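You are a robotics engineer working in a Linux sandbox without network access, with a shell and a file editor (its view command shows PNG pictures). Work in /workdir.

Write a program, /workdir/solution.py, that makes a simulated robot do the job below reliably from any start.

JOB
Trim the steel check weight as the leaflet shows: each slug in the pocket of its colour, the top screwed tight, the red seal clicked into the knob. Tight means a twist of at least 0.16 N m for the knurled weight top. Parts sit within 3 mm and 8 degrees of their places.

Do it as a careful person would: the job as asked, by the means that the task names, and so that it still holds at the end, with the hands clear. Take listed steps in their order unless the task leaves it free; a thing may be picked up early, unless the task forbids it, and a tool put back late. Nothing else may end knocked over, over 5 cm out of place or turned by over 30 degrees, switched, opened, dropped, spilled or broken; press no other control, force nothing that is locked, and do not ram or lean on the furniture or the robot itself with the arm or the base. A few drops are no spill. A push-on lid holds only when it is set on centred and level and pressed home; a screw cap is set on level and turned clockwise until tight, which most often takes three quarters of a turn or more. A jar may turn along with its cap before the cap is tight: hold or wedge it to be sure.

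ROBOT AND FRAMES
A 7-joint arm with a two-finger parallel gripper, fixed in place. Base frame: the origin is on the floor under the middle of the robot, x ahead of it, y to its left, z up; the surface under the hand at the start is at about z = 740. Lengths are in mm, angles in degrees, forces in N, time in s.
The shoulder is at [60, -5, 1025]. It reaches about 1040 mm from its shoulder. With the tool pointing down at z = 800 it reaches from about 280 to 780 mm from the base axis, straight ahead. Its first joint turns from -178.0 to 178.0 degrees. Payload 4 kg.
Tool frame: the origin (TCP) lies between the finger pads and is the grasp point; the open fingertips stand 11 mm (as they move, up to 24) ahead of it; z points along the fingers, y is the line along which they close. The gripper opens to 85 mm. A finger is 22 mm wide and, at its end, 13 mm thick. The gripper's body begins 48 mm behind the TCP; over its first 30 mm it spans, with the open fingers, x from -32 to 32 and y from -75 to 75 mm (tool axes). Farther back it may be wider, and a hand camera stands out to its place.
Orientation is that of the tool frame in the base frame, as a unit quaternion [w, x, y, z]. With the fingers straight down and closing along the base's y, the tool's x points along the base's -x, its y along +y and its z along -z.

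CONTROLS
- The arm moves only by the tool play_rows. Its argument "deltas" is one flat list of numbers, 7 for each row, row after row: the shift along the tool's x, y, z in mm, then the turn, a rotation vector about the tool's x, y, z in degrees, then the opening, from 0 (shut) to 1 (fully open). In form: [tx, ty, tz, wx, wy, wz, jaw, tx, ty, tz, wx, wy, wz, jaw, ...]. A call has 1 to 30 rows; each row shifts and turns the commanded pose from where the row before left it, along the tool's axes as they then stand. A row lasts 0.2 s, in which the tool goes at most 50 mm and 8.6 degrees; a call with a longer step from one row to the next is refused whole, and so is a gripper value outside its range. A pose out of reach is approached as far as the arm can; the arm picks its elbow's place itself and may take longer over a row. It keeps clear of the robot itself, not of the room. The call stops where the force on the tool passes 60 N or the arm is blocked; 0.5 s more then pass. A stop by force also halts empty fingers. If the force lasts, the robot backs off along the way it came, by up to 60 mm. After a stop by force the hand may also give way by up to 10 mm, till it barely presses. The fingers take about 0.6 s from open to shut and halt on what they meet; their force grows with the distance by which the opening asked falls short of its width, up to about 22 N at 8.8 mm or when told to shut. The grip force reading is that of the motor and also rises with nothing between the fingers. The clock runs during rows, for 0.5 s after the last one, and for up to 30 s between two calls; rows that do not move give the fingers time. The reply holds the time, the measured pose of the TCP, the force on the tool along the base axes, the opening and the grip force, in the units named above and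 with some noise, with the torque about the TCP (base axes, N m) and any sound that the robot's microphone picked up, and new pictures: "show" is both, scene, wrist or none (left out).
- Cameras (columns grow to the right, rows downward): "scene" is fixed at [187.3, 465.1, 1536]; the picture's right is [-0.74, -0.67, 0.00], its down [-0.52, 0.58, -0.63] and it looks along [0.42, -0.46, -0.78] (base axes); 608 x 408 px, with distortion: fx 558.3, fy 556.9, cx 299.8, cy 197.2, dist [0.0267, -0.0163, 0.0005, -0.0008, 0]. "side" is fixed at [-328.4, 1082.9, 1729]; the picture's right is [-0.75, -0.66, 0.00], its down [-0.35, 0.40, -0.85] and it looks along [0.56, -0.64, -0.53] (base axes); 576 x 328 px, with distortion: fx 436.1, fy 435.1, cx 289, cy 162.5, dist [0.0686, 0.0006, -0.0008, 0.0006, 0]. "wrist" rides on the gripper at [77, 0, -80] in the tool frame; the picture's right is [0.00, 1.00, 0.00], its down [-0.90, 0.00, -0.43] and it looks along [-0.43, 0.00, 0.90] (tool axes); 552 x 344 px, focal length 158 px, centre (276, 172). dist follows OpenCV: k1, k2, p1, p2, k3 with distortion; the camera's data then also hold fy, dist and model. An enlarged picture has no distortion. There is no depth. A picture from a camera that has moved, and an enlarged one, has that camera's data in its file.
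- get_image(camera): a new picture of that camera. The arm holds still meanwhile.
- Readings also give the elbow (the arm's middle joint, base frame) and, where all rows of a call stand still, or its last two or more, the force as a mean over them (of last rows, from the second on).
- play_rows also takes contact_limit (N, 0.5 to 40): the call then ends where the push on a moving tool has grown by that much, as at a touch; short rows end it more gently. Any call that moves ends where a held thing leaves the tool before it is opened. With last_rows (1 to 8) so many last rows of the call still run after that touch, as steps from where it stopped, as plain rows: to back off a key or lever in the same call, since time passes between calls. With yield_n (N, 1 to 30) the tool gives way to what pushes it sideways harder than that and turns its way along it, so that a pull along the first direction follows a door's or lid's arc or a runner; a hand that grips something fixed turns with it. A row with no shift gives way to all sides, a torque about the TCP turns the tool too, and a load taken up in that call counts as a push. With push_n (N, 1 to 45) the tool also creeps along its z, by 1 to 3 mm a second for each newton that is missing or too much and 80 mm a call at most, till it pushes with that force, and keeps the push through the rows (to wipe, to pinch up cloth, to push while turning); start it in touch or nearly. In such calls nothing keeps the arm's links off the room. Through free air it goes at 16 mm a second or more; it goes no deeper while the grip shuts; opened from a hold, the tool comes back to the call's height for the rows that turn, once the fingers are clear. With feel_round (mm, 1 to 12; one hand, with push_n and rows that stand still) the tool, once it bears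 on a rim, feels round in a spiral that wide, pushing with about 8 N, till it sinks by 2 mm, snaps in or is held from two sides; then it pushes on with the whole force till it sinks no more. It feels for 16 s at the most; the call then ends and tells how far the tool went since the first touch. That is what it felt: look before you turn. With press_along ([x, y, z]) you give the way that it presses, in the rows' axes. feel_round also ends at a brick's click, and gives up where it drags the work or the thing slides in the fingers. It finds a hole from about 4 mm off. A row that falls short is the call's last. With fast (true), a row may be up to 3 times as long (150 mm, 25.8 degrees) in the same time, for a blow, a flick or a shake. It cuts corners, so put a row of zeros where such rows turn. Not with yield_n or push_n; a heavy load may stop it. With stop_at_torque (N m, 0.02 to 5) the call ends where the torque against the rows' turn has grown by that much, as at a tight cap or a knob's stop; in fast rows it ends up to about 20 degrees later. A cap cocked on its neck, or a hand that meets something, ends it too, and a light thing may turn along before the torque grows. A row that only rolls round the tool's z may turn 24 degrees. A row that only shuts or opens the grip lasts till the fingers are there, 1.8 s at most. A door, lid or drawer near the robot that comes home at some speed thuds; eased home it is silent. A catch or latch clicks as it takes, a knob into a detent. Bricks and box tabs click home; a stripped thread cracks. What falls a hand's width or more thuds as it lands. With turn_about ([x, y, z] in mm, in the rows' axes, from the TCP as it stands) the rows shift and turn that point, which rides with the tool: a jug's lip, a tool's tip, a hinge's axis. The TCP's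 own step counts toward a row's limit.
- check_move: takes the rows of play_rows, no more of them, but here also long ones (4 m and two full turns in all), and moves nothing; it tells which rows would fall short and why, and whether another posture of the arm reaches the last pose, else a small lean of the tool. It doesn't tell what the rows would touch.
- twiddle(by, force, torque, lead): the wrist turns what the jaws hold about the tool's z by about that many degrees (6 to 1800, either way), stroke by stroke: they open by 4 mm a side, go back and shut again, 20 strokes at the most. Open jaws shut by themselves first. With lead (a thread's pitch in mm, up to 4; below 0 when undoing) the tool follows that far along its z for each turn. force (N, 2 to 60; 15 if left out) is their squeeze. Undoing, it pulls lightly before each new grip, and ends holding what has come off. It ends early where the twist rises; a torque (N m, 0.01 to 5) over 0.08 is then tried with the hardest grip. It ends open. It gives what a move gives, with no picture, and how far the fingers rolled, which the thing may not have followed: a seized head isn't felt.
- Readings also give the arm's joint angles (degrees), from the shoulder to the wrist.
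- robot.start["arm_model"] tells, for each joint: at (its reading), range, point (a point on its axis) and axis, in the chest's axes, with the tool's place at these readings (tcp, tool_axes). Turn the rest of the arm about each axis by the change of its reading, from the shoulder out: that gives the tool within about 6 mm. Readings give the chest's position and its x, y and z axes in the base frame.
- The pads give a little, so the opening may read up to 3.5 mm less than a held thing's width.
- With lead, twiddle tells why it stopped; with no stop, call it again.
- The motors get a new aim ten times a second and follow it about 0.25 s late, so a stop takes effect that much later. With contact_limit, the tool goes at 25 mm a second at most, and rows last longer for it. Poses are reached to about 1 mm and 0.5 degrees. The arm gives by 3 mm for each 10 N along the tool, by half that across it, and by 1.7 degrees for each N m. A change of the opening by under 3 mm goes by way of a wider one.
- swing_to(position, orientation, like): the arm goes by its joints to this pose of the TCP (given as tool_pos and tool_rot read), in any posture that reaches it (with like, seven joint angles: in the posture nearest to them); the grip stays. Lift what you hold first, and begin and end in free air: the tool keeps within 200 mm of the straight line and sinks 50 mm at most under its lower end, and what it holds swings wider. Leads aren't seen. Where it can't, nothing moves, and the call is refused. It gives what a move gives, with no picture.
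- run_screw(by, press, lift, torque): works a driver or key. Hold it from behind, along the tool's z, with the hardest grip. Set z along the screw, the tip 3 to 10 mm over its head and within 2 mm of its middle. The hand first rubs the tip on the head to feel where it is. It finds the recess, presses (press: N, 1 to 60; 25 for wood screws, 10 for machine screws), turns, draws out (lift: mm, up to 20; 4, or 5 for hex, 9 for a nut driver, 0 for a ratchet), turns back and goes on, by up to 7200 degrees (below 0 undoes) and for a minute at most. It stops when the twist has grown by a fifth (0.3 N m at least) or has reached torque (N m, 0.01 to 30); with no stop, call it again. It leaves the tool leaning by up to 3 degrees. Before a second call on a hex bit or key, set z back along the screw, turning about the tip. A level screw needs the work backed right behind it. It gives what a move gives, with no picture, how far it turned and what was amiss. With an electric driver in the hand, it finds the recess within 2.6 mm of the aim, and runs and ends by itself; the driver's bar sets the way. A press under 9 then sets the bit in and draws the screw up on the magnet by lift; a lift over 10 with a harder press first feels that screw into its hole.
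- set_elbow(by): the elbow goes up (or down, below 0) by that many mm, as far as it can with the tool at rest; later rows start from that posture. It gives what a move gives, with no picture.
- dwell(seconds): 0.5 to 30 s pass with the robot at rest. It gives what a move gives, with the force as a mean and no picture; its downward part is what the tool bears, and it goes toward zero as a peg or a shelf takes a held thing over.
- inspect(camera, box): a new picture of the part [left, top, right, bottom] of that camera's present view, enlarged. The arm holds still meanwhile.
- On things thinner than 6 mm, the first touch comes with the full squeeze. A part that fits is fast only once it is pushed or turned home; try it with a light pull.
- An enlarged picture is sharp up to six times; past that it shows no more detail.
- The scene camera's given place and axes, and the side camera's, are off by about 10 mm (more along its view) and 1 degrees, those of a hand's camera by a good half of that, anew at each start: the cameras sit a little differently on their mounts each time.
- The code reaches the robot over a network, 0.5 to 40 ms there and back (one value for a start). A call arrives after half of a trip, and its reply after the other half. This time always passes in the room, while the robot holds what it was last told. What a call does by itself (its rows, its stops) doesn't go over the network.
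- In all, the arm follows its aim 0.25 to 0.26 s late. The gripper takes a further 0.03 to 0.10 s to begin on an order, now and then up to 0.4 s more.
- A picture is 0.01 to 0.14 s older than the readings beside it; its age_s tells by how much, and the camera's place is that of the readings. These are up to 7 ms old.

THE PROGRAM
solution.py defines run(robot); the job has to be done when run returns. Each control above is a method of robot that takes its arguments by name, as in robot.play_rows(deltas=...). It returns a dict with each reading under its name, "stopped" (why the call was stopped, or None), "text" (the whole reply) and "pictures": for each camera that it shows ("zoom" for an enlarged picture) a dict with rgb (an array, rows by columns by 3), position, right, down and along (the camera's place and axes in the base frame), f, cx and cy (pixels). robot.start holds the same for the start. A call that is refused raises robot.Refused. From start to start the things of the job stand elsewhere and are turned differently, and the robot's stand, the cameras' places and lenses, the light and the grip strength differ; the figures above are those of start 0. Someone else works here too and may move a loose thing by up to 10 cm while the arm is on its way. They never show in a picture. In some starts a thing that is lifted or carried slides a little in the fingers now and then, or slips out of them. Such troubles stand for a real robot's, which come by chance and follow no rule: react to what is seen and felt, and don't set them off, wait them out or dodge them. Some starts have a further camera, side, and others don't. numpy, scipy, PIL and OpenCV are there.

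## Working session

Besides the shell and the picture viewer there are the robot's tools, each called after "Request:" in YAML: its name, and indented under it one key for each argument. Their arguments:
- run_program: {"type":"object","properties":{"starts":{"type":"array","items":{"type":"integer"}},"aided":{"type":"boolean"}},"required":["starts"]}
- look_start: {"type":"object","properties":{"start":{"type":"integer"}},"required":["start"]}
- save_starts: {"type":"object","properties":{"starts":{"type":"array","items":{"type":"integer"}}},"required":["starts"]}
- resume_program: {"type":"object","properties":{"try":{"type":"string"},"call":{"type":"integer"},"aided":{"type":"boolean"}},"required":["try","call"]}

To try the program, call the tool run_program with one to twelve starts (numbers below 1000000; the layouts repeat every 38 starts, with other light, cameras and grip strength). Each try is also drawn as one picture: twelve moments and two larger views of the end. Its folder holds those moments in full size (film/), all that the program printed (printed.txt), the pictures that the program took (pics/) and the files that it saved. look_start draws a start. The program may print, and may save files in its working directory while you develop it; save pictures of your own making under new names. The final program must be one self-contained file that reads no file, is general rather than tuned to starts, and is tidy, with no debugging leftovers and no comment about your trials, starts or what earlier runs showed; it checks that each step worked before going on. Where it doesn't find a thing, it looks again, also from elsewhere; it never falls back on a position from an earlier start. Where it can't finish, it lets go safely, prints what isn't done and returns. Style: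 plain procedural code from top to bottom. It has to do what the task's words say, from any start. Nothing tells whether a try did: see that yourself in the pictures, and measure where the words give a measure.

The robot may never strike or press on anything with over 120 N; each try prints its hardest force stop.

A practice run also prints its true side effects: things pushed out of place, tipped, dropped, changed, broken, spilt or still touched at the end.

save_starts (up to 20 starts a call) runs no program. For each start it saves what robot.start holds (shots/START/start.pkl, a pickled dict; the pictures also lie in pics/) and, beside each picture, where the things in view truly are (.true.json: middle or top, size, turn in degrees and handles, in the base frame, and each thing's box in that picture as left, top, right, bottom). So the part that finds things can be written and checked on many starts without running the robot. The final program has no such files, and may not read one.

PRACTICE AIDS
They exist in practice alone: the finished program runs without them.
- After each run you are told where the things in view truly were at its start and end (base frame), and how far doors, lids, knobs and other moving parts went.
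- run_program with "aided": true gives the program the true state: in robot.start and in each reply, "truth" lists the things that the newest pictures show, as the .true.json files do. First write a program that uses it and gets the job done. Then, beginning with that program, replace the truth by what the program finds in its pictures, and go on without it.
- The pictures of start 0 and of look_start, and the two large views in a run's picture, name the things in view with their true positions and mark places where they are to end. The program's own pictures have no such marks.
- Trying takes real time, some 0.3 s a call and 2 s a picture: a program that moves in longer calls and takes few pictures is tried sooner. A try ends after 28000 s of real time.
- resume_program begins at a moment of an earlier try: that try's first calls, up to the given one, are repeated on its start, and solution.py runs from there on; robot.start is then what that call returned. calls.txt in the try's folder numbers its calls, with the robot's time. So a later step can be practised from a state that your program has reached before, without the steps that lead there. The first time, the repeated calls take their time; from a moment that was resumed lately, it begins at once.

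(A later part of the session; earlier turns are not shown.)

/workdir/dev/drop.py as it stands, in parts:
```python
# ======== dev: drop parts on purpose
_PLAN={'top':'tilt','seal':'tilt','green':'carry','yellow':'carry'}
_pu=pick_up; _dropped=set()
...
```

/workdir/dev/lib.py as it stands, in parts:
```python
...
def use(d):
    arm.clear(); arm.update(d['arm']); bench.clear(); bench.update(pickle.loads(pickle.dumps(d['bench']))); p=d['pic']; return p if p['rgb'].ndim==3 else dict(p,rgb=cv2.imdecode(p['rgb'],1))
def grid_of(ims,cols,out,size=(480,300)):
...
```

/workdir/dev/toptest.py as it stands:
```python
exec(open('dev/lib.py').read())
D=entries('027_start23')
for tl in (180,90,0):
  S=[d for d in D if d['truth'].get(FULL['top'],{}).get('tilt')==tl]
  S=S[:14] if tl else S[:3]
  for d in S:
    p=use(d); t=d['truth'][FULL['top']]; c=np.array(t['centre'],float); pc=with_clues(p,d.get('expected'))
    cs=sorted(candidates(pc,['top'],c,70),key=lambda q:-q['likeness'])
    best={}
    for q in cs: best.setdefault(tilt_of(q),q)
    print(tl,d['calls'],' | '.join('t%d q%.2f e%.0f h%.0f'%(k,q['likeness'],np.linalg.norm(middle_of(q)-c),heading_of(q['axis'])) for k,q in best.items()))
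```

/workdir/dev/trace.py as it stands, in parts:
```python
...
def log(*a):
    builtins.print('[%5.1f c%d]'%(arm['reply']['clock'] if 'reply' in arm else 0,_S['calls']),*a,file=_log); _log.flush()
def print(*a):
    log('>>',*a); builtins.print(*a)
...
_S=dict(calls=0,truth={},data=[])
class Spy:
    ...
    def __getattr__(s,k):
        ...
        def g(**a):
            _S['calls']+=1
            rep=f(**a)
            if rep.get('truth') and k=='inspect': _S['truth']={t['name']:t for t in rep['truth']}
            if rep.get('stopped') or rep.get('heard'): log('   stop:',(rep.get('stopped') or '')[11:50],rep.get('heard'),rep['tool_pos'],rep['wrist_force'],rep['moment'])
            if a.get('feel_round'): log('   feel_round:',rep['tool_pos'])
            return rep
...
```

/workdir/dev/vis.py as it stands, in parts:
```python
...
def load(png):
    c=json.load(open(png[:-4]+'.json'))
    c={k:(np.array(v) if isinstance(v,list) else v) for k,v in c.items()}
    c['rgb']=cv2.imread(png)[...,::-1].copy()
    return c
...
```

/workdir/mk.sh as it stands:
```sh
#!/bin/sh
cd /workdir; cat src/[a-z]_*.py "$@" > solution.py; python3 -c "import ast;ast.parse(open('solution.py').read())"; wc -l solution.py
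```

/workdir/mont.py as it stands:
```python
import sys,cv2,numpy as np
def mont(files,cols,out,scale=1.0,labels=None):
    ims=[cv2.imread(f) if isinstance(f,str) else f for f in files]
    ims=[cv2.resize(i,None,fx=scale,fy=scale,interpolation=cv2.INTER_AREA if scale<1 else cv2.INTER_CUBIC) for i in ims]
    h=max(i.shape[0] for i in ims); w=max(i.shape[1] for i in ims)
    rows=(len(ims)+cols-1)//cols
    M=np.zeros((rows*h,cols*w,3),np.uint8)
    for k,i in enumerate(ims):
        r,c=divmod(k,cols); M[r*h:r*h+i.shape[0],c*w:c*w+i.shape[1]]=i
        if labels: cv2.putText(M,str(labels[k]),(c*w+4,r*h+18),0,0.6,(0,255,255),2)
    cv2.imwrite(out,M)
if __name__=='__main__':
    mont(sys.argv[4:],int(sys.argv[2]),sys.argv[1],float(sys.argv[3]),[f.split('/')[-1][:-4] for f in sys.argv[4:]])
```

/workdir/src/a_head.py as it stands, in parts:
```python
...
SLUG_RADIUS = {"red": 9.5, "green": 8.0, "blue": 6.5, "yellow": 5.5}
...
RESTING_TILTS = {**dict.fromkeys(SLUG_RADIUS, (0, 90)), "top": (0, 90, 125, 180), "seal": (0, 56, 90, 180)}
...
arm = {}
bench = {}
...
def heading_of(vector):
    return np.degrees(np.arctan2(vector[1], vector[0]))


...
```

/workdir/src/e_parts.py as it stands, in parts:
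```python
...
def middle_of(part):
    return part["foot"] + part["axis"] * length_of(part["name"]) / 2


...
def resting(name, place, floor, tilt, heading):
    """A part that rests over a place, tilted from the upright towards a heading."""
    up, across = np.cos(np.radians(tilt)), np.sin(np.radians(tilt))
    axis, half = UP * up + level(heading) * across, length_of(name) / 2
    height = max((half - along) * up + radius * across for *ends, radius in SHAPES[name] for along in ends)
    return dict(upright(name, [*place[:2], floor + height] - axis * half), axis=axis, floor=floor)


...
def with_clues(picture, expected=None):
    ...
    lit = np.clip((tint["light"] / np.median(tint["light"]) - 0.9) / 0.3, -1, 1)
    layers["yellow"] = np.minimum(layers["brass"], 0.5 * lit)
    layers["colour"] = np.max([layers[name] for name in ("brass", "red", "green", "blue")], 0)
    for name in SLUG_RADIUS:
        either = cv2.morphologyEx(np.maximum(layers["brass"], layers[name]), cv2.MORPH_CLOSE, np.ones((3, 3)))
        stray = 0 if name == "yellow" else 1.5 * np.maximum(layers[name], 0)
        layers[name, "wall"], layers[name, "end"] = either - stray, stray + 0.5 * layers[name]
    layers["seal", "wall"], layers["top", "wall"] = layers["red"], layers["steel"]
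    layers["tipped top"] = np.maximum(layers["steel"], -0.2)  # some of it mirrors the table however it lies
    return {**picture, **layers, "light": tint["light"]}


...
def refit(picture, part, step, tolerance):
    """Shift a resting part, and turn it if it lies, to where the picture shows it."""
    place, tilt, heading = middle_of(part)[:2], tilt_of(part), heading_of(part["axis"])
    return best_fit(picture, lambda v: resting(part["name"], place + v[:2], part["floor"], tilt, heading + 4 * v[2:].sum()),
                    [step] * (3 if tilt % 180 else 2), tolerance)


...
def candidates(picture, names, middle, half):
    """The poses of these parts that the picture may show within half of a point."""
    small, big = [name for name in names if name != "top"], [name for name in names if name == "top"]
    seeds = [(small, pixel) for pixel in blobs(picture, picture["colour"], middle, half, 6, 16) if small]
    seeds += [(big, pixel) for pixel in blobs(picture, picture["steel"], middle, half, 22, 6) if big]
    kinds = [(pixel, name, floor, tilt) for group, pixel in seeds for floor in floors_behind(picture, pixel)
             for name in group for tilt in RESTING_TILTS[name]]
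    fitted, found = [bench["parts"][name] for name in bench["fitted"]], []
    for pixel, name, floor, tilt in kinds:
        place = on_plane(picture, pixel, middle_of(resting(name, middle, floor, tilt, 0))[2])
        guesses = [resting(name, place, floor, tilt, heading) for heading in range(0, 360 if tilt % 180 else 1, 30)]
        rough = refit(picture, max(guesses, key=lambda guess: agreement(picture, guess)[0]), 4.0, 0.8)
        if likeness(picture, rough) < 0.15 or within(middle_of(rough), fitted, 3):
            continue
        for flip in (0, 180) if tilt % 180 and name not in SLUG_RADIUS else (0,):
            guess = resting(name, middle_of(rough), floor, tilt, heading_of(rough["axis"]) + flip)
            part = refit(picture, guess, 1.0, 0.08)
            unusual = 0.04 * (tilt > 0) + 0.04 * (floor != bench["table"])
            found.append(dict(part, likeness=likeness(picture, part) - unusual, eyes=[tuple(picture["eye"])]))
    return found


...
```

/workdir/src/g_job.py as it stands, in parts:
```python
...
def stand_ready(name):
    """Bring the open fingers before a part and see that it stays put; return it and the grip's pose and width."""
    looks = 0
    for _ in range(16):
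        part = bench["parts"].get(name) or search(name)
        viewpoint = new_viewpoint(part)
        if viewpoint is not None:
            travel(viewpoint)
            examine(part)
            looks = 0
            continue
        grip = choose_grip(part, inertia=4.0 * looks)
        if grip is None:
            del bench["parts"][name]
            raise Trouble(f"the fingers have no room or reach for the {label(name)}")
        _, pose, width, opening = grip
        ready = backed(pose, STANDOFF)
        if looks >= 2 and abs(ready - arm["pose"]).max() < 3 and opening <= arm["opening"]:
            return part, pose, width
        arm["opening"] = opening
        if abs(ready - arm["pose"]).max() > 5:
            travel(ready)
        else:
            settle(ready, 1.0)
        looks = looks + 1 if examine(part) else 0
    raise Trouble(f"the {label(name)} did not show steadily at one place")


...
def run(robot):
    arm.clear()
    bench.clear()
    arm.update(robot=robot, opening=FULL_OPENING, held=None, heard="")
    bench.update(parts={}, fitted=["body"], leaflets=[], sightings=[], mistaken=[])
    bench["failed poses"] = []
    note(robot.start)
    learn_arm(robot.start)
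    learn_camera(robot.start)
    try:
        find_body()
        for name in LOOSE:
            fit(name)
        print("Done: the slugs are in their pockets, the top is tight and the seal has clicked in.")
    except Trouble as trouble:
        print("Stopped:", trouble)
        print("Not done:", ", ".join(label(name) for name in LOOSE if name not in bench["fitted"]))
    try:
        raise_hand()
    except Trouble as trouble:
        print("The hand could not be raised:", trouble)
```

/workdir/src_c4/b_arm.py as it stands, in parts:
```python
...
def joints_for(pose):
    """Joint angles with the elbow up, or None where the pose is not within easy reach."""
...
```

```bash
cd /workdir && cat > t.py <<'E'
from dev.ed import *
sub('e','np.maximum(layers["steel"], -0.2)','np.maximum(layers["steel"], -0.3)')
sub('e','''             for name in group for tilt in RESTING_TILTS[name]]
''','''             for name in group for tilt in RESTING_TILTS[name] if name in small + bench["handled"] or tilt % 180 == 0]
''')
sub('e','''        for flip in (0, 180) if tilt % 180 and name not in SLUG_RADIUS else (0,):
            guess = resting(name, middle_of(rough), floor, tilt, heading_of(rough["axis"]) + flip)
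            part = refit(picture, guess, 1.0, 0.08)
''','''        for turn in range(0, 360, {"top": 45, "seal": 180}.get(name, 360) if tilt % 180 else 360):
            guess = resting(name, middle_of(rough), floor, tilt, heading_of(rough["axis"]) + turn)
            part = refit(picture, guess, 3.0 if name == "top" else 1.0, 0.08)
''')
sub('g','''    del bench["parts"][name]
    bench["sightings"] = [other''','''    del bench["parts"][name]
    bench["handled"].append(name)
    bench["sightings"] = [other''')
sub('g','sightings=[], mistaken=[])','sightings=[], mistaken=[], handled=[])')
s=open('dev/lib.py').read().replace("p=d['pic']; return","bench.setdefault('handled',['top']); p=d['pic']; return"); open('dev/lib.py','w').write(s)
E
python3 t.py; time python3 dev/toptest.py | tail -18; sed -n '/c2049/,/c2061/p' runs/027_start23/log.txt | cut -c1-150 | head; cat > t.py <<'E'
exec(open('dev/lib.py').read())
a,b=pickle.load(open('runs/027_start23/state_2053.pkl','rb')); arm.update(a); bench.update(b)
print(arm['pose'],bench['failed poses'],bench['parts'].get('top'))
for p in bench['failed poses'][-3:]: print(p,np.round(joints_for(p)))
E
python3 t.py
```

```text
180 321 t180 q0.91 e1 h0 | t125 q0.34 e49 h-162 | t90 q0.32 e44 h57
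90 1206 t90 q0.51 e4 h-125 | t125 q0.49 e20 h-12 | t180 q0.15 e13 h0
90 1209 t90 q0.51 e1 h-123 | t125 q0.42 e5 h-120 | t180 q0.21 e15 h0
90 1217 t90 q0.66 e1 h-126 | t125 q0.47 e8 h102 | t180 q0.34 e11 h0
90 1225 t90 q0.54 e1 h-128 | t125 q0.42 e10 h91 | t180 q0.37 e15 h0
90 1233 t90 q0.62 e1 h-125 | t125 q0.55 e6 h-123 | t180 q0.28 e9 h0
90 1241 t90 q0.65 e1 h-125 | t125 q0.48 e9 h103 | t180 q0.30 e11 h0
90 1249 t90 q0.62 e1 h-133 | t125 q0.54 e12 h87 | t180 q0.41 e16 h0
90 1257 t90 q0.64 e3 h-129 | t125 q0.56 e6 h-132 | t180 q0.33 e11 h0
90 1265 t90 q0.60 e9 h-29 | t125 q0.49 e7 h-132 | t180 q0.38 e13 h0
90 1268 t90 q0.58 e1 h-124 | t125 q0.46 e10 h-130 | t180 q0.35 e14 h0
90 1271 t125 q0.50 e19 h-130 | t90 q0.49 e5 h-125 | t180 q0.13 e13 h0
90 1279 t90 q0.63 e1 h-126 | t125 q0.46 e9 h102 | t180 q0.33 e12 h0
90 1287 t90 q0.53 e1 h-128 | t125 q0.42 e6 h-115 | t180 q0.35 e16 h0
90 1295 t90 q0.63 e1 h-125 | t125 q0.55 e7 h-125 | t180 q0.29 e9 h0
0 40 t0 q0.94 e2 h0 | t90 q0.70 e8 h-87 | t125 q0.69 e9 h-171 | t180 q0.67 e14 h0
0 40 t0 q0.94 e2 h0 | t90 q0.70 e8 h-87 | t125 q0.69 e9 h-171 | t180 q0.67 e14 h0
0 43 
[1680.1 c2049] >> Trying the top again: the arm fell short
[1684.2 c2052]   proud top None
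[1687.5 c2053] >> Trying the top again: the arm fell short
[1691.6 c2056]   proud top None
[1695.4 c2057] >> Trying the top again: the arm fell short
[1699.9 c2060]   proud top None
[1703.6 c2061] >> Trying the top again: the arm fell short
[ 710.2  -144.    882.2   -46.31    0.17] [array([582.86, -79.11, 803.15,  53.6 ,  60.  ]), array([ 729.93, -208.68,  851.3 , -135.36,  -20.  ]), array([ 749.4 , -189.46,  856.12,  -55.36,    0.  ])] {'name': 'top', 'foot': array([ 743.65, -162.06,  776.12]), 'axis': array([ 0.21, -0.98,  0.  ]), 'floor': np.float64(740.122744848483), 'likeness': np.float64(0.35975670738015614), 'eyes': [(np.float64(746.124756079336), np.float64(-163.84029880761327), np.float64(936.2632524958566)), (np.float64(529.1667512184627), np.float64(-77.16905778667194), np.float64(1142.7557085614212))], 'merit': np.float64(0.17987835369007807)}
[582.86 -79.11 803.15  53.6   60.  ] [-39.  57.   0. 101. -76.  63. 156.]
[ 729.93 -208.68  851.3  -135.36  -20.  ] [ -25.   59.    0.   50.  -21.   66. -102.]
[ 749.4  -189.46  856.12  -55.36    0.  ] [-15.  72.   0.  15.  -0.  92. -40.]
real	0m12.503s
user	0m12.278s
sys	0m0.425s
```

```bash
cd /workdir && python3 - <<'E'
import pickle,glob
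s=pickle.load(open(sorted(glob.glob('shots/*/start.pkl'))[0],'rb')); print([k for k in s]); print(s['arm_model']['range'])
E
cat > t.py <<'E'
from dev.ed import *
sub('dev/trace.py','''            if a.get('feel_round')''','''            if k=='play_rows' and not rep.get('stopped') and 'push_n' not in a and np.linalg.norm(np.array(rep['tool_pos'])-arm['pose'][:3])>12: log('   SHORT',rep['text'][:400].replace('\\n',' '),rep['joint angles'],'wanted',arm['pose'])
            if k in('play_rows','set_elbow') and abs(rep['joint angles'][2]-_S.get('j3',0))>12: _S['j3']=rep['joint angles'][2]; log('   joints',k,rep['joint angles'],arm['pose'])
            if a.get('feel_round')''')
sub('dev/drop.py',"_PLAN={'top':'tilt','seal':'tilt','green':'carry','yellow':'carry'}","_PLAN={'top':'tilt'}")
E
python3 t.py; ./mk.sh dev/trace.py
```

```text
['stopped', 'text', 'clock', 'tool_pos', 'tool_rot', 'wrist_force', 'moment', 'grip_width', 'grip_force', 'joint angles', 'elbow', 'chest position', 'chest axes', 'pictures', 'arm_model']
[[-175.0, 175.0], [-126.0, 126.0], [-175.0, 175.0], [2.0, 145.0], [-175.0, 175.0], [-117.0, 117.0], [-175.0, 175.0]]
1549 solution.py
```

Request:
run_program:
  starts: [28,29,31,32,33,34,35,36,37,20,21,22]
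  aided: true

```text
start 28: the program ran to its end; ended at 358 s after 275 calls; force stops 0; side effects: none; picture: runs/028_start28/film.png
truly, at the start (base frame, mm): red tipped slug middle [557.0, 131.0, 754.0], turned 105.0 degrees; blue tipped slug middle [605.0, 426.0, 754.0], turned 84.0 degrees; green tipped slug middle [509.0, 268.0, 754.0], turned 63.0 degrees; yellow tipped slug middle [749.0, 196.0, 754.0], turned -156.0 degrees; knurled weight top middle [520.0, 51.0, 768.0], turned -26.0 degrees; red seal middle [620.0, 270.0, 748.0], turned 170.0 degrees; check weight body middle [635.0, 190.0, 788.0], turned -90.0 degrees
truly, at the end (base frame, mm): red tipped slug middle [647.0, 202.0, 834.0], turned 108.0 degrees; blue tipped slug middle [648.0, 178.0, 834.0], turned 70.0 degrees; green tipped slug middle [623.0, 178.0, 834.0], turned 51.0 degrees; yellow tipped slug middle [622.0, 203.0, 834.0], turned -152.0 degrees; knurled weight top middle [635.0, 190.0, 852.0], turned -8.0 degrees; red seal middle [635.0, 190.0, 882.0], turned 148.0 degrees; check weight body middle [635.0, 190.0, 788.0], turned -90.0 degrees; slug holder middle [645.0, 340.0, 747.0], turned -90.0 degrees; check weight leaflet middle [914.0, 158.0, 873.0], turned -88.0 degrees
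The top was screwed on by 3.0 turns, to 0.43 N m.
Done: the slugs are in their pockets, the top is tight and the seal has clicked in.

start 29: the program ran to its end; ended at 1121 s after 1519 calls; force stops 0; side effects: none; picture: runs/028_start29/film.png
truly, at the start (base frame, mm): red tipped slug middle [143.0, -581.0, 754.0], turned 114.0 degrees; blue tipped slug middle [-86.0, -687.0, 754.0], turned -138.0 degrees; green tipped slug middle [237.0, -554.0, 754.0], turned 39.0 degrees; yellow tipped slug middle [117.0, -826.0, 754.0], turned 162.0 degrees; knurled weight top middle [0.0, -653.0, 768.0], turned 174.0 degrees; red seal middle [223.0, -707.0, 748.0], turned -123.0 degrees; red plug middle [-370.0, -315.0, 747.0], turned 0.0 degrees
truly, at the end (base frame, mm): red tipped slug middle [152.0, -698.0, 834.0], turned 107.0 degrees; blue tipped slug middle [-6.0, -664.0, 803.0], turned -25.0 degrees; green tipped slug middle [128.0, -672.0, 834.0], turned 30.0 degrees; yellow tipped slug middle [117.0, -826.0, 754.0], turned 162.0 degrees; knurled weight top middle [0.0, -653.0, 768.0], turned 174.0 degrees; red seal middle [223.0, -707.0, 748.0], turned -123.0 degrees; check weight body middle [140.0, -685.0, 788.0], turned 180.0 degrees; slug holder middle [290.0, -695.0, 747.0], turned 180.0 degrees; check weight leaflet middle [123.0, -970.0, 873.0], turned 178.0 degrees
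Trying the blue slug again: the blue slug has left the fingers
Trying the blue slug again: the blue slug was not found
Trying the blue slug again: the blue slug was not found
Trying the blue slug again: the fingers have no room or reach for the blue slug
Trying the blue slug again: the fingers have no room or reach for the blue slug
Trying the blue slug again: the fingers have no room or reach for the blue slug
Trying the blue slug again: the fingers have no room or reach for the blue slug
Trying the blue slug again: the fingers have no room or reach for the blue slug
Trying the blue slug again: the fingers have no room or reach for the blue slug
Trying the blue slug again: the fingers have no room or reach for the blue slug
Trying the blue slug again: the fingers have no room or reach for the blue slug
Trying the blue slug again: the fingers have no room or reach for the blue slug
Trying the blue slug again: the fingers have no room or reach for the blue slug
Trying the blue slug again: the fingers have no room or reach for the blue slug
Trying the blue slug again: the fingers have no room or reach for the blue slug
Trying the blue slug again: the fingers have no room or reach for the blue slug
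Trying the blue slug again: the fingers have no room or reach for the blue slug
Trying the blue slug again: the fingers have no room or reach for the blue slug
Trying the blue slug again: the fingers have no room or reach for the blue slug
Trying the blue slug again: the fingers have no room or reach for the blue slug
Stopped: the blue slug could not be fitted
Not done: blue slug, yellow slug, top, seal

start 31: the program ran to its end; ended at 385 s after 292 calls; force stops 0; side effects: none; picture: runs/028_start31/film.png
truly, at the start (base frame, mm): red tipped slug middle [185.0, 558.0, 754.0], turned -88.0 degrees; blue tipped slug middle [270.0, 473.0, 754.0], turned -117.0 degrees; green tipped slug middle [313.0, 436.0, 754.0], turned 78.0 degrees; yellow tipped slug middle [242.0, 822.0, 754.0], turned 167.0 degrees; knurled weight top middle [435.0, 507.0, 768.0], turned 175.0 degrees; red seal middle [430.0, 640.0, 748.0], turned -80.0 degrees; check weight body middle [315.0, 583.0, 788.0], turned -45.0 degrees
truly, at the end (base frame, mm): red tipped slug middle [314.0, 601.0, 834.0], turned -98.0 degrees; blue tipped slug middle [332.0, 583.0, 834.0], turned -89.0 degrees; green tipped slug middle [315.0, 566.0, 834.0], turned 109.0 degrees; yellow tipped slug middle [297.0, 583.0, 834.0], turned 92.0 degrees; knurled weight top middle [315.0, 583.0, 852.0], turned -179.0 degrees; red seal middle [315.0, 583.0, 882.0], turned -72.0 degrees; check weight body middle [315.0, 583.0, 788.0], turned -45.0 degrees; slug holder middle [216.0, 696.0, 747.0], turned -45.0 degrees; check weight leaflet middle [516.0, 777.0, 873.0], turned -44.0 degrees
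Trying the green slug again: the fingers shut to 0 mm at the green slug
The top was screwed on by 3.0 turns, to 0.44 N m.
Done: the slugs are in their pockets, the top is tight and the seal has clicked in.

start 32: the program ran to its end; ended at 373 s after 301 calls; force stops 0; side effects: none; picture: runs/028_start32/film.png
truly, at the start (base frame, mm): red tipped slug middle [699.0, 278.0, 754.0], turned 9.0 degrees; blue tipped slug middle [737.0, 68.0, 754.0], turned -180.0 degrees; green tipped slug middle [581.0, 150.0, 754.0], turned 72.0 degrees; yellow tipped slug middle [583.0, 94.0, 754.0], turned -66.0 degrees; knurled weight top middle [592.0, 17.0, 768.0], turned -18.0 degrees; red seal middle [531.0, 139.0, 748.0], turned 38.0 degrees
truly, at the end (base frame, mm): red tipped slug middle [698.0, 203.0, 834.0], turned -48.0 degrees; blue tipped slug middle [697.0, 178.0, 834.0], turned -164.0 degrees; green tipped slug middle [672.0, 177.0, 834.0], turned 73.0 degrees; yellow tipped slug middle [672.0, 203.0, 834.0], turned -63.0 degrees; knurled weight top middle [685.0, 190.0, 852.0], turned -7.0 degrees; red seal middle [685.0, 190.0, 883.0], turned 55.0 degrees; check weight body middle [685.0, 190.0, 788.0], turned -90.0 degrees; check weight leaflet middle [929.0, 159.0, 873.0], turned -90.0 degrees; slug holder middle [695.0, 340.0, 747.0], turned -90.0 degrees
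The top was screwed on by 3.0 turns, to 0.38 N m.
Done: the slugs are in their pockets, the top is tight and the seal has clicked in.

start 33: the program ran to its end; ended at 350 s after 264 calls; force stops 0; side effects: none; picture: runs/028_start33/film.png
truly, at the start (base frame, mm): red tipped slug middle [336.0, 389.0, 754.0], turned -126.0 degrees; blue tipped slug middle [283.0, 425.0, 754.0], turned 29.0 degrees; green tipped slug middle [341.0, 573.0, 754.0], turned 70.0 degrees; yellow tipped slug middle [410.0, 401.0, 754.0], turned -79.0 degrees; knurled weight top middle [531.0, 427.0, 768.0], turned -83.0 degrees; red seal middle [279.0, 558.0, 748.0], turned 25.0 degrees; check weight body middle [360.0, 485.0, 788.0], turned 0.0 degrees; slug holder middle [210.0, 495.0, 747.0], turned 0.0 degrees; check weight leaflet middle [342.0, 775.0, 873.0], turned 0.0 degrees
truly, at the end (base frame, mm): red tipped slug middle [347.0, 498.0, 834.0], turned -127.0 degrees; blue tipped slug middle [373.0, 497.0, 834.0], turned 30.0 degrees; green tipped slug middle [373.0, 473.0, 834.0], turned 36.0 degrees; yellow tipped slug middle [347.0, 472.0, 834.0], turned 28.0 degrees; knurled weight top middle [360.0, 485.0, 852.0], turned -69.0 degrees; red seal middle [360.0, 485.0, 883.0], turned -21.0 degrees; check weight body middle [360.0, 485.0, 788.0], turned 0.0 degrees; slug holder middle [210.0, 495.0, 747.0], turned 0.0 degrees; check weight leaflet middle [342.0, 775.0, 873.0], turned 0.0 degrees
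The top was screwed on by 3.0 turns, to 0.77 N m.
Done: the slugs are in their pockets, the top is tight and the seal has clicked in.

start 34: the program ran to its end; ended at 363 s after 273 calls; force stops 0; side effects: none; picture: runs/028_start34/film.png
truly, at the start (base frame, mm): red tipped slug middle [530.0, 104.0, 754.0], turned 130.0 degrees; blue tipped slug middle [560.0, 186.0, 754.0], turned 5.0 degrees; green tipped slug middle [761.0, 190.0, 754.0], turned -96.0 degrees; yellow tipped slug middle [544.0, -68.0, 754.0], turned -153.0 degrees; knurled weight top middle [752.0, 74.0, 768.0], turned -90.0 degrees; red seal middle [629.0, -36.0, 748.0], turned -47.0 degrees; check weight body middle [635.0, 90.0, 788.0], turned -90.0 degrees; slug holder middle [645.0, 240.0, 747.0], turned -90.0 degrees
truly, at the end (base frame, mm): red tipped slug middle [648.0, 103.0, 834.0], turned 125.0 degrees; blue tipped slug middle [648.0, 77.0, 834.0], turned 16.0 degrees; green tipped slug middle [623.0, 77.0, 834.0], turned -148.0 degrees; yellow tipped slug middle [623.0, 103.0, 834.0], turned -127.0 degrees; knurled weight top middle [635.0, 90.0, 852.0], turned -84.0 degrees; red seal middle [635.0, 90.0, 882.0], turned 6.0 degrees; check weight body middle [635.0, 90.0, 788.0], turned -90.0 degrees; slug holder middle [645.0, 240.0, 747.0], turned -90.0 degrees; check weight leaflet middle [920.0, 78.0, 873.0], turned -90.0 degrees
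The top was screwed on by 3.0 turns, to 0.33 N m.
Done: the slugs are in their pockets, the top is tight and the seal has clicked in.

start 35: the program ran to its end; ended at 347 s after 262 calls; force stops 0; side effects: none; picture: runs/028_start35/film.png
truly, at the start (base frame, mm): red tipped slug middle [323.0, 363.0, 754.0], turned 120.0 degrees; blue tipped slug middle [382.0, 208.0, 754.0], turned -139.0 degrees; green tipped slug middle [598.0, 278.0, 754.0], turned 155.0 degrees; yellow tipped slug middle [410.0, 233.0, 754.0], turned -45.0 degrees; knurled weight top middle [614.0, 148.0, 768.0], turned 131.0 degrees; red seal middle [515.0, 348.0, 748.0], turned 157.0 degrees
truly, at the end (base frame, mm): red tipped slug middle [527.0, 248.0, 834.0], turned 88.0 degrees; blue tipped slug middle [545.0, 230.0, 834.0], turned -145.0 degrees; green tipped slug middle [527.0, 212.0, 834.0], turned 169.0 degrees; yellow tipped slug middle [509.0, 230.0, 834.0], turned -37.0 degrees; knurled weight top middle [527.0, 230.0, 852.0], turned 142.0 degrees; red seal middle [527.0, 230.0, 882.0], turned 139.0 degrees; check weight body middle [527.0, 230.0, 788.0], turned -45.0 degrees; slug holder middle [428.0, 343.0, 747.0], turned -45.0 degrees; check weight leaflet middle [738.0, 427.0, 873.0], turned -45.0 degrees
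The top was screwed on by 3.0 turns, to 0.42 N m.
Done: the slugs are in their pockets, the top is tight and the seal has clicked in.

start 36: the program ran to its end; ended at 348 s after 268 calls; force stops 0; side effects: none; picture: runs/028_start36/film.png
truly, at the start (base frame, mm): red tipped slug middle [109.0, -574.0, 754.0], turned 64.0 degrees; blue tipped slug middle [448.0, -580.0, 754.0], turned -84.0 degrees; green tipped slug middle [277.0, -581.0, 754.0], turned -117.0 degrees; yellow tipped slug middle [123.0, -507.0, 754.0], turned -75.0 degrees; knurled weight top middle [38.0, -672.0, 768.0], turned 48.0 degrees; red seal middle [158.0, -742.0, 748.0], turned -76.0 degrees; check weight body middle [190.0, -635.0, 788.0], turned 180.0 degrees
truly, at the end (base frame, mm): red tipped slug middle [202.0, -647.0, 834.0], turned 46.0 degrees; blue tipped slug middle [177.0, -647.0, 834.0], turned -107.0 degrees; green tipped slug middle [178.0, -622.0, 834.0], turned 163.0 degrees; yellow tipped slug middle [203.0, -623.0, 834.0], turned -67.0 degrees; knurled weight top middle [190.0, -635.0, 852.0], turned 59.0 degrees; red seal middle [190.0, -635.0, 882.0], turned -48.0 degrees; check weight body middle [190.0, -635.0, 788.0], turned 180.0 degrees; slug holder middle [340.0, -645.0, 747.0], turned 180.0 degrees; check weight leaflet middle [190.0, -901.0, 873.0], turned 177.0 degrees
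The top was screwed on by 3.0 turns, to 0.60 N m.
Done: the slugs are in their pockets, the top is tight and the seal has clicked in.

start 37: the program ran to its end; ended at 359 s after 269 calls; force stops 0; side effects: none; picture: runs/028_start37/film.png
truly, at the start (base frame, mm): red tipped slug middle [620.0, -312.0, 754.0], turned -4.0 degrees; blue tipped slug middle [436.0, -176.0, 754.0], turned 97.0 degrees; green tipped slug middle [553.0, -342.0, 754.0], turned -113.0 degrees; yellow tipped slug middle [386.0, -301.0, 754.0], turned -12.0 degrees; knurled weight top middle [431.0, -383.0, 768.0], turned 133.0 degrees; red seal middle [479.0, -146.0, 748.0], turned 14.0 degrees; red plug middle [-145.0, -378.0, 747.0], turned 45.0 degrees
truly, at the end (base frame, mm): red tipped slug middle [495.0, -280.0, 834.0], turned -22.0 degrees; blue tipped slug middle [478.0, -297.0, 834.0], turned 93.0 degrees; green tipped slug middle [459.0, -279.0, 834.0], turned -117.0 degrees; yellow tipped slug middle [478.0, -262.0, 834.0], turned -76.0 degrees; knurled weight top middle [477.0, -279.0, 852.0], turned 158.0 degrees; red seal middle [477.0, -279.0, 882.0], turned -65.0 degrees; check weight body middle [477.0, -279.0, 788.0], turned -135.0 degrees; slug holder middle [590.0, -180.0, 747.0], turned -135.0 degrees; check weight leaflet middle [632.0, -506.0, 873.0], turned -137.0 degrees
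The top was screwed on by 3.0 turns, to 0.45 N m.
Done: the slugs are in their pockets, the top is tight and the seal has clicked in.

start 20: the program ran to its end; ended at 338 s after 252 calls; force stops 0; side effects: none; picture: runs/028_start20/film.png
truly, at the start (base frame, mm): red tipped slug middle [448.0, 118.0, 754.0], turned 111.0 degrees; blue tipped slug middle [433.0, 80.0, 754.0], turned -10.0 degrees; green tipped slug middle [544.0, 274.0, 754.0], turned 4.0 degrees; yellow tipped slug middle [685.0, 402.0, 754.0], turned -84.0 degrees; knurled weight top middle [636.0, 42.0, 768.0], turned -152.0 degrees; red seal middle [486.0, 441.0, 748.0], turned 67.0 degrees; check weight body middle [535.0, 190.0, 788.0], turned -90.0 degrees
truly, at the end (base frame, mm): red tipped slug middle [548.0, 203.0, 834.0], turned 103.0 degrees; blue tipped slug middle [547.0, 177.0, 834.0], turned -7.0 degrees; green tipped slug middle [522.0, 178.0, 834.0], turned -50.0 degrees; yellow tipped slug middle [522.0, 202.0, 834.0], turned -62.0 degrees; knurled weight top middle [535.0, 190.0, 852.0], turned -131.0 degrees; red seal middle [535.0, 190.0, 882.0], turned 45.0 degrees; check weight body middle [535.0, 190.0, 788.0], turned -90.0 degrees; slug holder middle [545.0, 340.0, 747.0], turned -90.0 degrees; check weight leaflet middle [808.0, 167.0, 873.0], turned -91.0 degrees
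The top was screwed on by 3.0 turns, to 0.60 N m.
Done: the slugs are in their pockets, the top is tight and the seal has clicked in.

start 21: the program ran to its end; ended at 346 s after 262 calls; force stops 0; side effects: none; picture: runs/028_start21/film.png
truly, at the start (base frame, mm): red tipped slug middle [545.0, 351.0, 754.0], turned -107.0 degrees; blue tipped slug middle [631.0, 291.0, 754.0], turned -7.0 degrees; green tipped slug middle [720.0, 185.0, 754.0], turned -71.0 degrees; yellow tipped slug middle [627.0, 180.0, 754.0], turned 152.0 degrees; knurled weight top middle [638.0, -122.0, 768.0], turned 99.0 degrees; red seal middle [664.0, 39.0, 748.0], turned 11.0 degrees; slug holder middle [595.0, 240.0, 747.0], turned -90.0 degrees; check weight body middle [585.0, 90.0, 788.0], turned -90.0 degrees; pan carrier middle [525.0, 455.0, 748.0], turned -85.0 degrees; round pan middle [690.0, 445.0, 753.0], turned 0.0 degrees
truly, at the end (base frame, mm): red tipped slug middle [598.0, 103.0, 834.0], turned -126.0 degrees; blue tipped slug middle [598.0, 78.0, 834.0], turned -56.0 degrees; green tipped slug middle [573.0, 77.0, 834.0], turned -108.0 degrees; yellow tipped slug middle [573.0, 103.0, 834.0], turned 118.0 degrees; knurled weight top middle [585.0, 90.0, 852.0], turned 124.0 degrees; red seal middle [585.0, 90.0, 882.0], turned 20.0 degrees; check weight body middle [585.0, 90.0, 788.0], turned -90.0 degrees; slug holder middle [595.0, 240.0, 747.0], turned -90.0 degrees; check weight leaflet middle [865.0, 79.0, 873.0], turned -90.0 degrees
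The top was screwed on by 3.0 turns, to 0.35 N m.
Done: the slugs are in their pockets, the top is tight and the seal has clicked in.

start 22: the program ran to its end; ended at 452 s after 325 calls; force stops 0; side effects: none; picture: runs/028_start22/film.png
truly, at the start (base frame, mm): red tipped slug middle [409.0, 560.0, 754.0], turned 114.0 degrees; blue tipped slug middle [169.0, 692.0, 754.0], turned -138.0 degrees; green tipped slug middle [265.0, 577.0, 754.0], turned -117.0 degrees; yellow tipped slug middle [337.0, 700.0, 754.0], turned -103.0 degrees; knurled weight top middle [346.0, 385.0, 768.0], turned 83.0 degrees; red seal middle [196.0, 727.0, 748.0], turned -153.0 degrees; red plug middle [413.0, -110.0, 747.0], turned 135.0 degrees
truly, at the end (base frame, mm): red tipped slug middle [314.0, 530.0, 834.0], turned 118.0 degrees; blue tipped slug middle [333.0, 512.0, 834.0], turned -145.0 degrees; green tipped slug middle [315.0, 495.0, 834.0], turned 128.0 degrees; yellow tipped slug middle [297.0, 512.0, 834.0], turned -57.0 degrees; knurled weight top middle [315.0, 513.0, 852.0], turned 91.0 degrees; red seal middle [315.0, 513.0, 882.0], turned -120.0 degrees; check weight body middle [315.0, 513.0, 788.0], turned -45.0 degrees; slug holder middle [216.0, 626.0, 747.0], turned -45.0 degrees; check weight leaflet middle [504.0, 719.0, 873.0], turned -48.0 degrees
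Trying the green slug again: the green slug has left the fingers
Trying the green slug again: the green slug has left the fingers
The top was screwed on by 3.0 turns, to 0.39 N m.
Trying the seal again: no clear way for the hand was found
Done: the slugs are in their pockets, the top is tight and the seal has clicked in.
```

```bash
cd /workdir; grep -n -B7 -A10 "has left" runs/028_start29/log.txt | cut -c1-160 | head -36; echo; grep -B7 -A3 "shut to 0" runs/028_start31/log.txt | cut -c1-160; echo; grep -B8 -A3 "no clear way" runs/028_start22/log.txt | cut -c1-190; echo;  grep -B4 -A1 "twist" runs/028_start33/log.txt runs/028_start20/log.txt -h| cut -c1-190; grep -h "joints\|SHORT" runs/028*/log.txt | cut -c1-170 | head -20
```

```text
35-[ 98.5 c90]    joints play_rows [-95.7, 69.0, 28.5, 30.3, -26.4, 83.8, -55.3] [ -85.5 -687.8  828.3 -165.     0. ]
36-[102.2 c92]   see blue mid [ -85.7 -687.8  754.3] ax [0.0, 0.0, 1.0] q 1.05 n3 err [ 0.3 -0.8  0.3] tilt 0
37-[103.5 c94]   see blue mid [ -85.7 -687.8  754.3] ax [0.0, 0.0, 1.0] q 1.05 n3 err [ 0.3 -0.8  0.3] tilt 0
38-[106.9 c96]   feel False [-0.1  0.1  0.4]
39-[109.6 c98] picked blue [ -86.2 -686.9  818.5 -165.     0. ] held [-0.3  0.  43.5] w 13.3 cpu 1.0
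40-[109.6 c98]   approach [-84.5   0.2   6.5]
41-[109.6 c99]    stop: row 12: the held thing left the tool; t None [64.6, -645.8, 888.2] [0.9, -0.3, 1.1] [-0.01, 0.2, -0.03]
42:[114.1 c100] >> Trying the blue slug again: the blue slug has left the fingers
43-[117.8 c104]   proud blue None
44-[120.8 c112]   see yellow mid [ 117.4 -827.   754.3] ax [0.0, 0.0, 1.0] q 0.86 n1 err [ 0.4 -1.   0.3] tilt 0
45-[120.8 c112]   see seal mid [ 223.4 -708.2  748.8] ax [0.0, 0.0, 1.0] q 0.81 n1 err [ 0.4 -1.2  0.8] tilt 0
46-[120.8 c112]   see top mid [   1.5 -653.4  768.3] ax [0.0, 0.0, 1.0] q 0.80 n1 err [ 1.5 -0.4  0.3] tilt 0
47-[125.2 c120]   see yellow mid [ 117.3 -826.4  754.3] ax [0.0, 0.0, 1.0] q 0.90 n2 err [ 0.3 -0.4  0.3] tilt 0
48-[125.2 c120]   see top mid [   2.2 -652.9  768.3] ax [0.0, 0.0, 1.0] q 0.78 n2 err [2.2 0.1 0.3] tilt 0
49-[125.2 c120]   see seal mid [ 224.7 -707.8  748.8] ax [0.0, 0.0, 1.0] q 0.78 n2 err [ 1.7 -0.8  0.8] tilt 0
50-[125.2 c120]   see blue mid [ -61.7 -672.   754.3] ax [0.0, 0.0, 1.0] q 0.67 n1 err [-57.7 -11.  -55.7] tilt 0
51-[135.2 c131]   see yellow mid [ 117.3 -827.   754.3] ax [0.0, 0.0, 1.0] q 0.85 n2 err [ 0.3 -1.   0.3] tilt 0
52-[135.2 c131]   see top mid [   1.5 -653.7  768.3] ax [0.0, 0.0, 1.0] q 0.80 n2 err [ 1.5 -0.7  0.3] tilt 0

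[ 67.4 c61]   feel False [-0.8  0.3  0.7] foot [ -0.7   0.4 -15.3]
[ 72.3 c66]   proud red -0.5
[ 75.4 c69]   see green mid [312.3 436.5 753.9] ax [0.0, 0.0, 1.0] q 1.02 n2 err [-0.7  0.5 -0.1] tilt 0
[ 75.4 c69]   see blue mid [269.8 472.8 753.9] ax [0.0, 0.0, 1.0] q 1.03 n2 err [-0.2 -0.2 -0.1] tilt 0
[ 76.7 c71]   see green mid [312.5 436.7 753.9] ax [0.0, 0.0, 1.0] q 1.03 n2 err [-0.5  0.7 -0.1] tilt 0
[ 76.7 c71]   see blue mid [269.8 473.  753.9] ax [0.0, 0.0, 1.0] q 1.03 n2 err [-0.2 -0.  -0.1] tilt 0
[ 82.0 c75]   feel False [ 1.1  0.6 -2.3]
[ 87.0 c78] >> Trying the green slug again: the fingers shut to 0 mm at the green slug
[ 89.6 c81]   proud green None
[ 92.3 c89]   see yellow mid [242.2 822.9 753.9] ax [0.0, 0.0, 1.0] q 0.97 n1 err [ 0.2  0.9 -0.1] tilt 0
[ 92.3 c89]   see top mid [433.7 508.4 767.9] ax [0.0, 0.0, 1.0] q 0.94 n1 err [-1.3  1.4 -0.1] tilt 0

[390.2 c280]   twist 0.390 [314.5 512.7 889.  -11.8   0. ]
[393.2 c283]    joints play_rows [47.8, 44.9, -32.8, 66.8, 23.5, 74.5, -14.6] [314.7 513.1 933.8  63.6   0. ]
[398.7 c287]    stop: row 5: the force on the tool changed by None [314.4, 511.7, 904.1] [0.1, -0.8, 1.1] [-0.01, 0.05, -0.01]
[400.3 c287]   feel True [-0.3 -1.4  7.9]
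[401.6 c288]   press 4 0.3 
[401.6 c288] >> The top was screwed on by 3.0 turns, to 0.39 N m.
[407.4 c291]   see seal mid [195.7 727.8 748.3] ax [0.0, 0.0, 1.0] q 0.92 n3 err [-0.3  0.8  0.3] tilt 0
[407.4 c291]   NO ROUTE [170.1 719.  824.2 199.4 -20. ] [192.8 722.9 817.5  60.    5. ]
[407.4 c291] >> Trying the seal again: no clear way for the hand was found
[413.4 c294]   proud seal None
[413.4 c295]    joints play_rows [79.4, 74.7, -17.2, 15.4, 20.5, 87.5, -54.1] [190.7 725.  832.5  30.    5. ]
[417.6 c297]   see seal mid [196.1 727.9 748.3] ax [0.0, 0.0, 1.0] q 0.84 n4 err [0.1 0.9 0.3] tilt 0

[240.9 c185]    joints play_rows [58.9, 42.8, 1.3, 72.4, -0.8, 64.8, -134.4] [359.5 484.8 891.3 -76.7   0. ]
[250.3 c187]    joints play_rows [28.7, 65.1, -77.4, 71.3, 62.3, 86.9, 112.5] [359.3 484.9 890.3 208.3   0. ]
[258.0 c190]    stop: row 23: the torque grew by the amount a None [360.8, 484.9, 889.0] [-0.2, -1.0, 1.0] [0.04, 0.02, -0.22]
[258.0 c190]    joints play_rows [44.2, 46.0, -27.4, 71.9, 21.2, 66.9, -79.9] [359.1 484.8 890.  -76.7   0. ]
[298.9 c226]   twist 0.770 [360.8 484.9 889.  -16.2   0.1]
[302.0 c229]    joints play_rows [38.9, 47.2, -42.2, 66.7, 30.5, 76.8, -19.3] [359.3 484.9 933.8  58.3   0. ]
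--
[228.7 c170]    joints play_rows [11.3, 36.8, -16.8, 86.4, 11.7, 58.3, -144.4] [ 534.4  189.7  891.9 -113.2    0. ]
[238.1 c172]    joints play_rows [-14.0, 64.3, -83.4, 85.2, 63.9, 86.3, 103.3] [534.2 189.8 890.9 171.8   0. ]
[248.6 c178]    stop: row 23: the torque grew by the amount a None [535.5, 189.3, 889.6] [0.6, -0.1, -0.4] [0.02, -0.03, -0.24]
[248.6 c178]    joints play_rows [3.8, 39.4, -30.0, 85.8, 21.3, 60.4, -83.1] [ 534.3  190.1  890.7 -113.2    0. ]
[292.9 c218]   twist 0.600 [535.5 189.3 889.6 -54.4   0. ]
[295.9 c221]    joints play_rows [-4.3, 41.1, -47.2, 81.7, 31.0, 70.5, -23.7] [534.2 189.8 934.1  21.8   0. ]
[ 16.7 c15]    joints play_rows [68.4, 30.7, 41.2, 106.4, 5.3, 38.9, -70.5] [494.9 200.7 908.5 -33.5  25. ]
[ 23.5 c21]    joints play_rows [29.2, 24.4, 10.9, 108.7, -7.0, 42.2, 7.0] [463.2 158.5 885.8  21.5   5. ]
[ 28.1 c24]    joints play_rows [10.4, 34.7, -17.4, 88.1, 11.3, 58.9, 100.7] [523.1 182.1 901.  131.5   0. ]
[ 36.0 c30]    joints play_rows [32.1, 34.7, 17.0, 90.5, -11.4, 56.5, 9.8] [523.1 182.1 886.   21.5   0. ]
[180.9 c151]    joints play_rows [13.0, 33.5, -14.3, 82.6, 8.6, 64.9, 143.1] [534.2 189.8 934.5 171.8   0. ]
[191.8 c157]    joints play_rows [51.7, 43.5, 53.1, 87.7, -36.5, 67.5, -105.0] [ 534.2  189.9  894.5 -113.2    0. ]
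[201.8 c159]    joints play_rows [-13.5, 59.1, -75.9, 84.8, 57.2, 80.6, 107.3] [534.2 189.8 893.3 171.8   0. ]
[210.0 c163]    joints play_rows [21.4, 35.5, -0.4, 86.3, 0.4, 58.3, -135.2] [ 534.3  189.7  893.2 -113.2    0. ]
[219.4 c165]    joints play_rows [-14.4, 67.8, -88.5, 85.0, 67.6, 90.4, 101.6] [534.2 189.8 892.1 171.8   0. ]
[228.7 c170]    joints play_rows [11.3, 36.8, -16.8, 86.4, 11.7, 58.3, -144.4] [ 534.4  189.7  891.9 -113.2    0. ]
[238.1 c172]    joints play_rows [-14.0, 64.3, -83.4, 85.2, 63.9, 86.3, 103.3] [534.2 189.8 890.9 171.8   0. ]
[248.6 c178]    joints play_rows [3.8, 39.4, -30.0, 85.8, 21.3, 60.4, -83.1] [ 534.3  190.1  890.7 -113.2    0. ]
[295.9 c221]    joints play_rows [-4.3, 41.1, -47.2, 81.7, 31.0, 70.5, -23.7] [534.2 189.8 934.1  21.8   0. ]
[ 14.9 c15]    joints play_rows [61.5, 34.9, 51.0, 104.8, -6.0, 39.8, -60.1] [534.9 107.3 908.5 -45.5  25. ]
[ 21.7 c21]    joints play_rows [24.9, 26.2, 21.5, 107.2, -13.5, 44.1, 13.0] [495.1  72.5 885.8   9.5   5. ]
[ 26.2 c24]    joints play_rows [5.0, 34.6, -7.1, 86.7, 4.8, 59.0, 106.1] [558.6  83.1 901.  119.5   0. ]
[ 34.1 c30]    joints play_rows [25.7, 36.7, 26.5, 89.0, -18.1, 58.6, 15.1] [558.6  83.1 886.    9.5   0. ]
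[ 69.8 c62]    joints play_rows [19.8, 64.9, 14.4, 37.9, -13.0, 78.2, 34.2] [721.8 186.  827.6  45.    0. ]
[154.5 c133]    joints play_rows [2.3, 50.3, 29.5, 70.1, -24.6, 65.9, 13.3] [ 638.9 -120.5  850.5  -15.     0. ]
[181.1 c153]    joints play_rows [2.6, 36.2, -12.2, 77.5, 7.9, 67.1, 144.2] [585.5  90.2 934.5 159.7   0. ]
```

```bash
cd /workdir && grep -A12 "shut to 0" runs/028_start31/log.txt | grep green | cut -c1-160; sed -n '/c72/,/c79/p' runs/028_start31/calls.txt | head; grep -n "^7[0-9] " runs/028_start31/calls.txt | tr '\n' ';'; python3 - <<'E'
import glob,re
n=0;runs=0
for d in sorted(glob.glob('runs/0[12]*_start*')):
    try: s=open(d+'/printed.txt').read(); src=open(d+'/solution.py').read()
    except: continue
    if 'on purpose' in src: continue
    k=s.count('has left the fingers'); runs+=1; n+=k
    if k: print(d[5:],k,'OK' if 'Done:' in s else 'FAIL',end=' | ')
print(runs,n)
E
```

```text
[ 87.0 c78] >> Trying the green slug again: the fingers shut to 0 mm at the green slug
[ 89.6 c81]   proud green None
[ 92.3 c89]   see green mid [379.  373.4 753.9] ax [0.0, 0.0, 1.0] q 0.91 n1 err [ 0.   0.4 -0.1] tilt 0
[ 97.5 c92]   see green mid [378.5 373.4 753.9] ax [0.0, 0.0, 1.0] q 0.97 n2 err [-0.5  0.4 -0.1] tilt 0
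[ 98.7 c94]   see green mid [378.6 373.1 753.9] ax [0.0, 0.0, 1.0] q 0.98 n2 err [-0.4  0.1 -0.1] tilt 0
[104.9 c98] picked green [378.4 374.1 816.8  45.    0. ] held [-0.2 -0.  42.5] w 16.0 cpu 2.4
[109.3 c101]   hold [-0.2 -0.  42.5] 0.1 green mid [284.9 501.7 879. ] ax [-0.0, 0.0, 1.0] q 0.00 n0 err [-0.1 -0.3  0. ] tilt 2
70:70 76.7 s play_rows;71:71 76.7 s inspect;72:72 78.1 s play_rows;73:73 79.0 s play_rows;74:74 79.9 s play_rows;75:75 82.0 s play_rows;76:76 83.7 s play_rows;77:77 85.4 s play_rows;78:78 87.0 s play_rows;79:79 88.7 s play_rows;015_start2 2 FAIL | 017_start7 1 FAIL | 018_start2 2 FAIL | 018_start25 3 OK | 018_start26 1 OK | 018_start7 1 FAIL | 020_start2 2 OK | 020_start25 1 FAIL | 020_start26 5 FAIL | 020_start7 1 OK | 023_start19 2 OK | 023_start2 1 OK | 023_start25 1 FAIL | 023_start8 1 OK | 028_start22 2 OK | 028_start29 1 FAIL | 71 27
```

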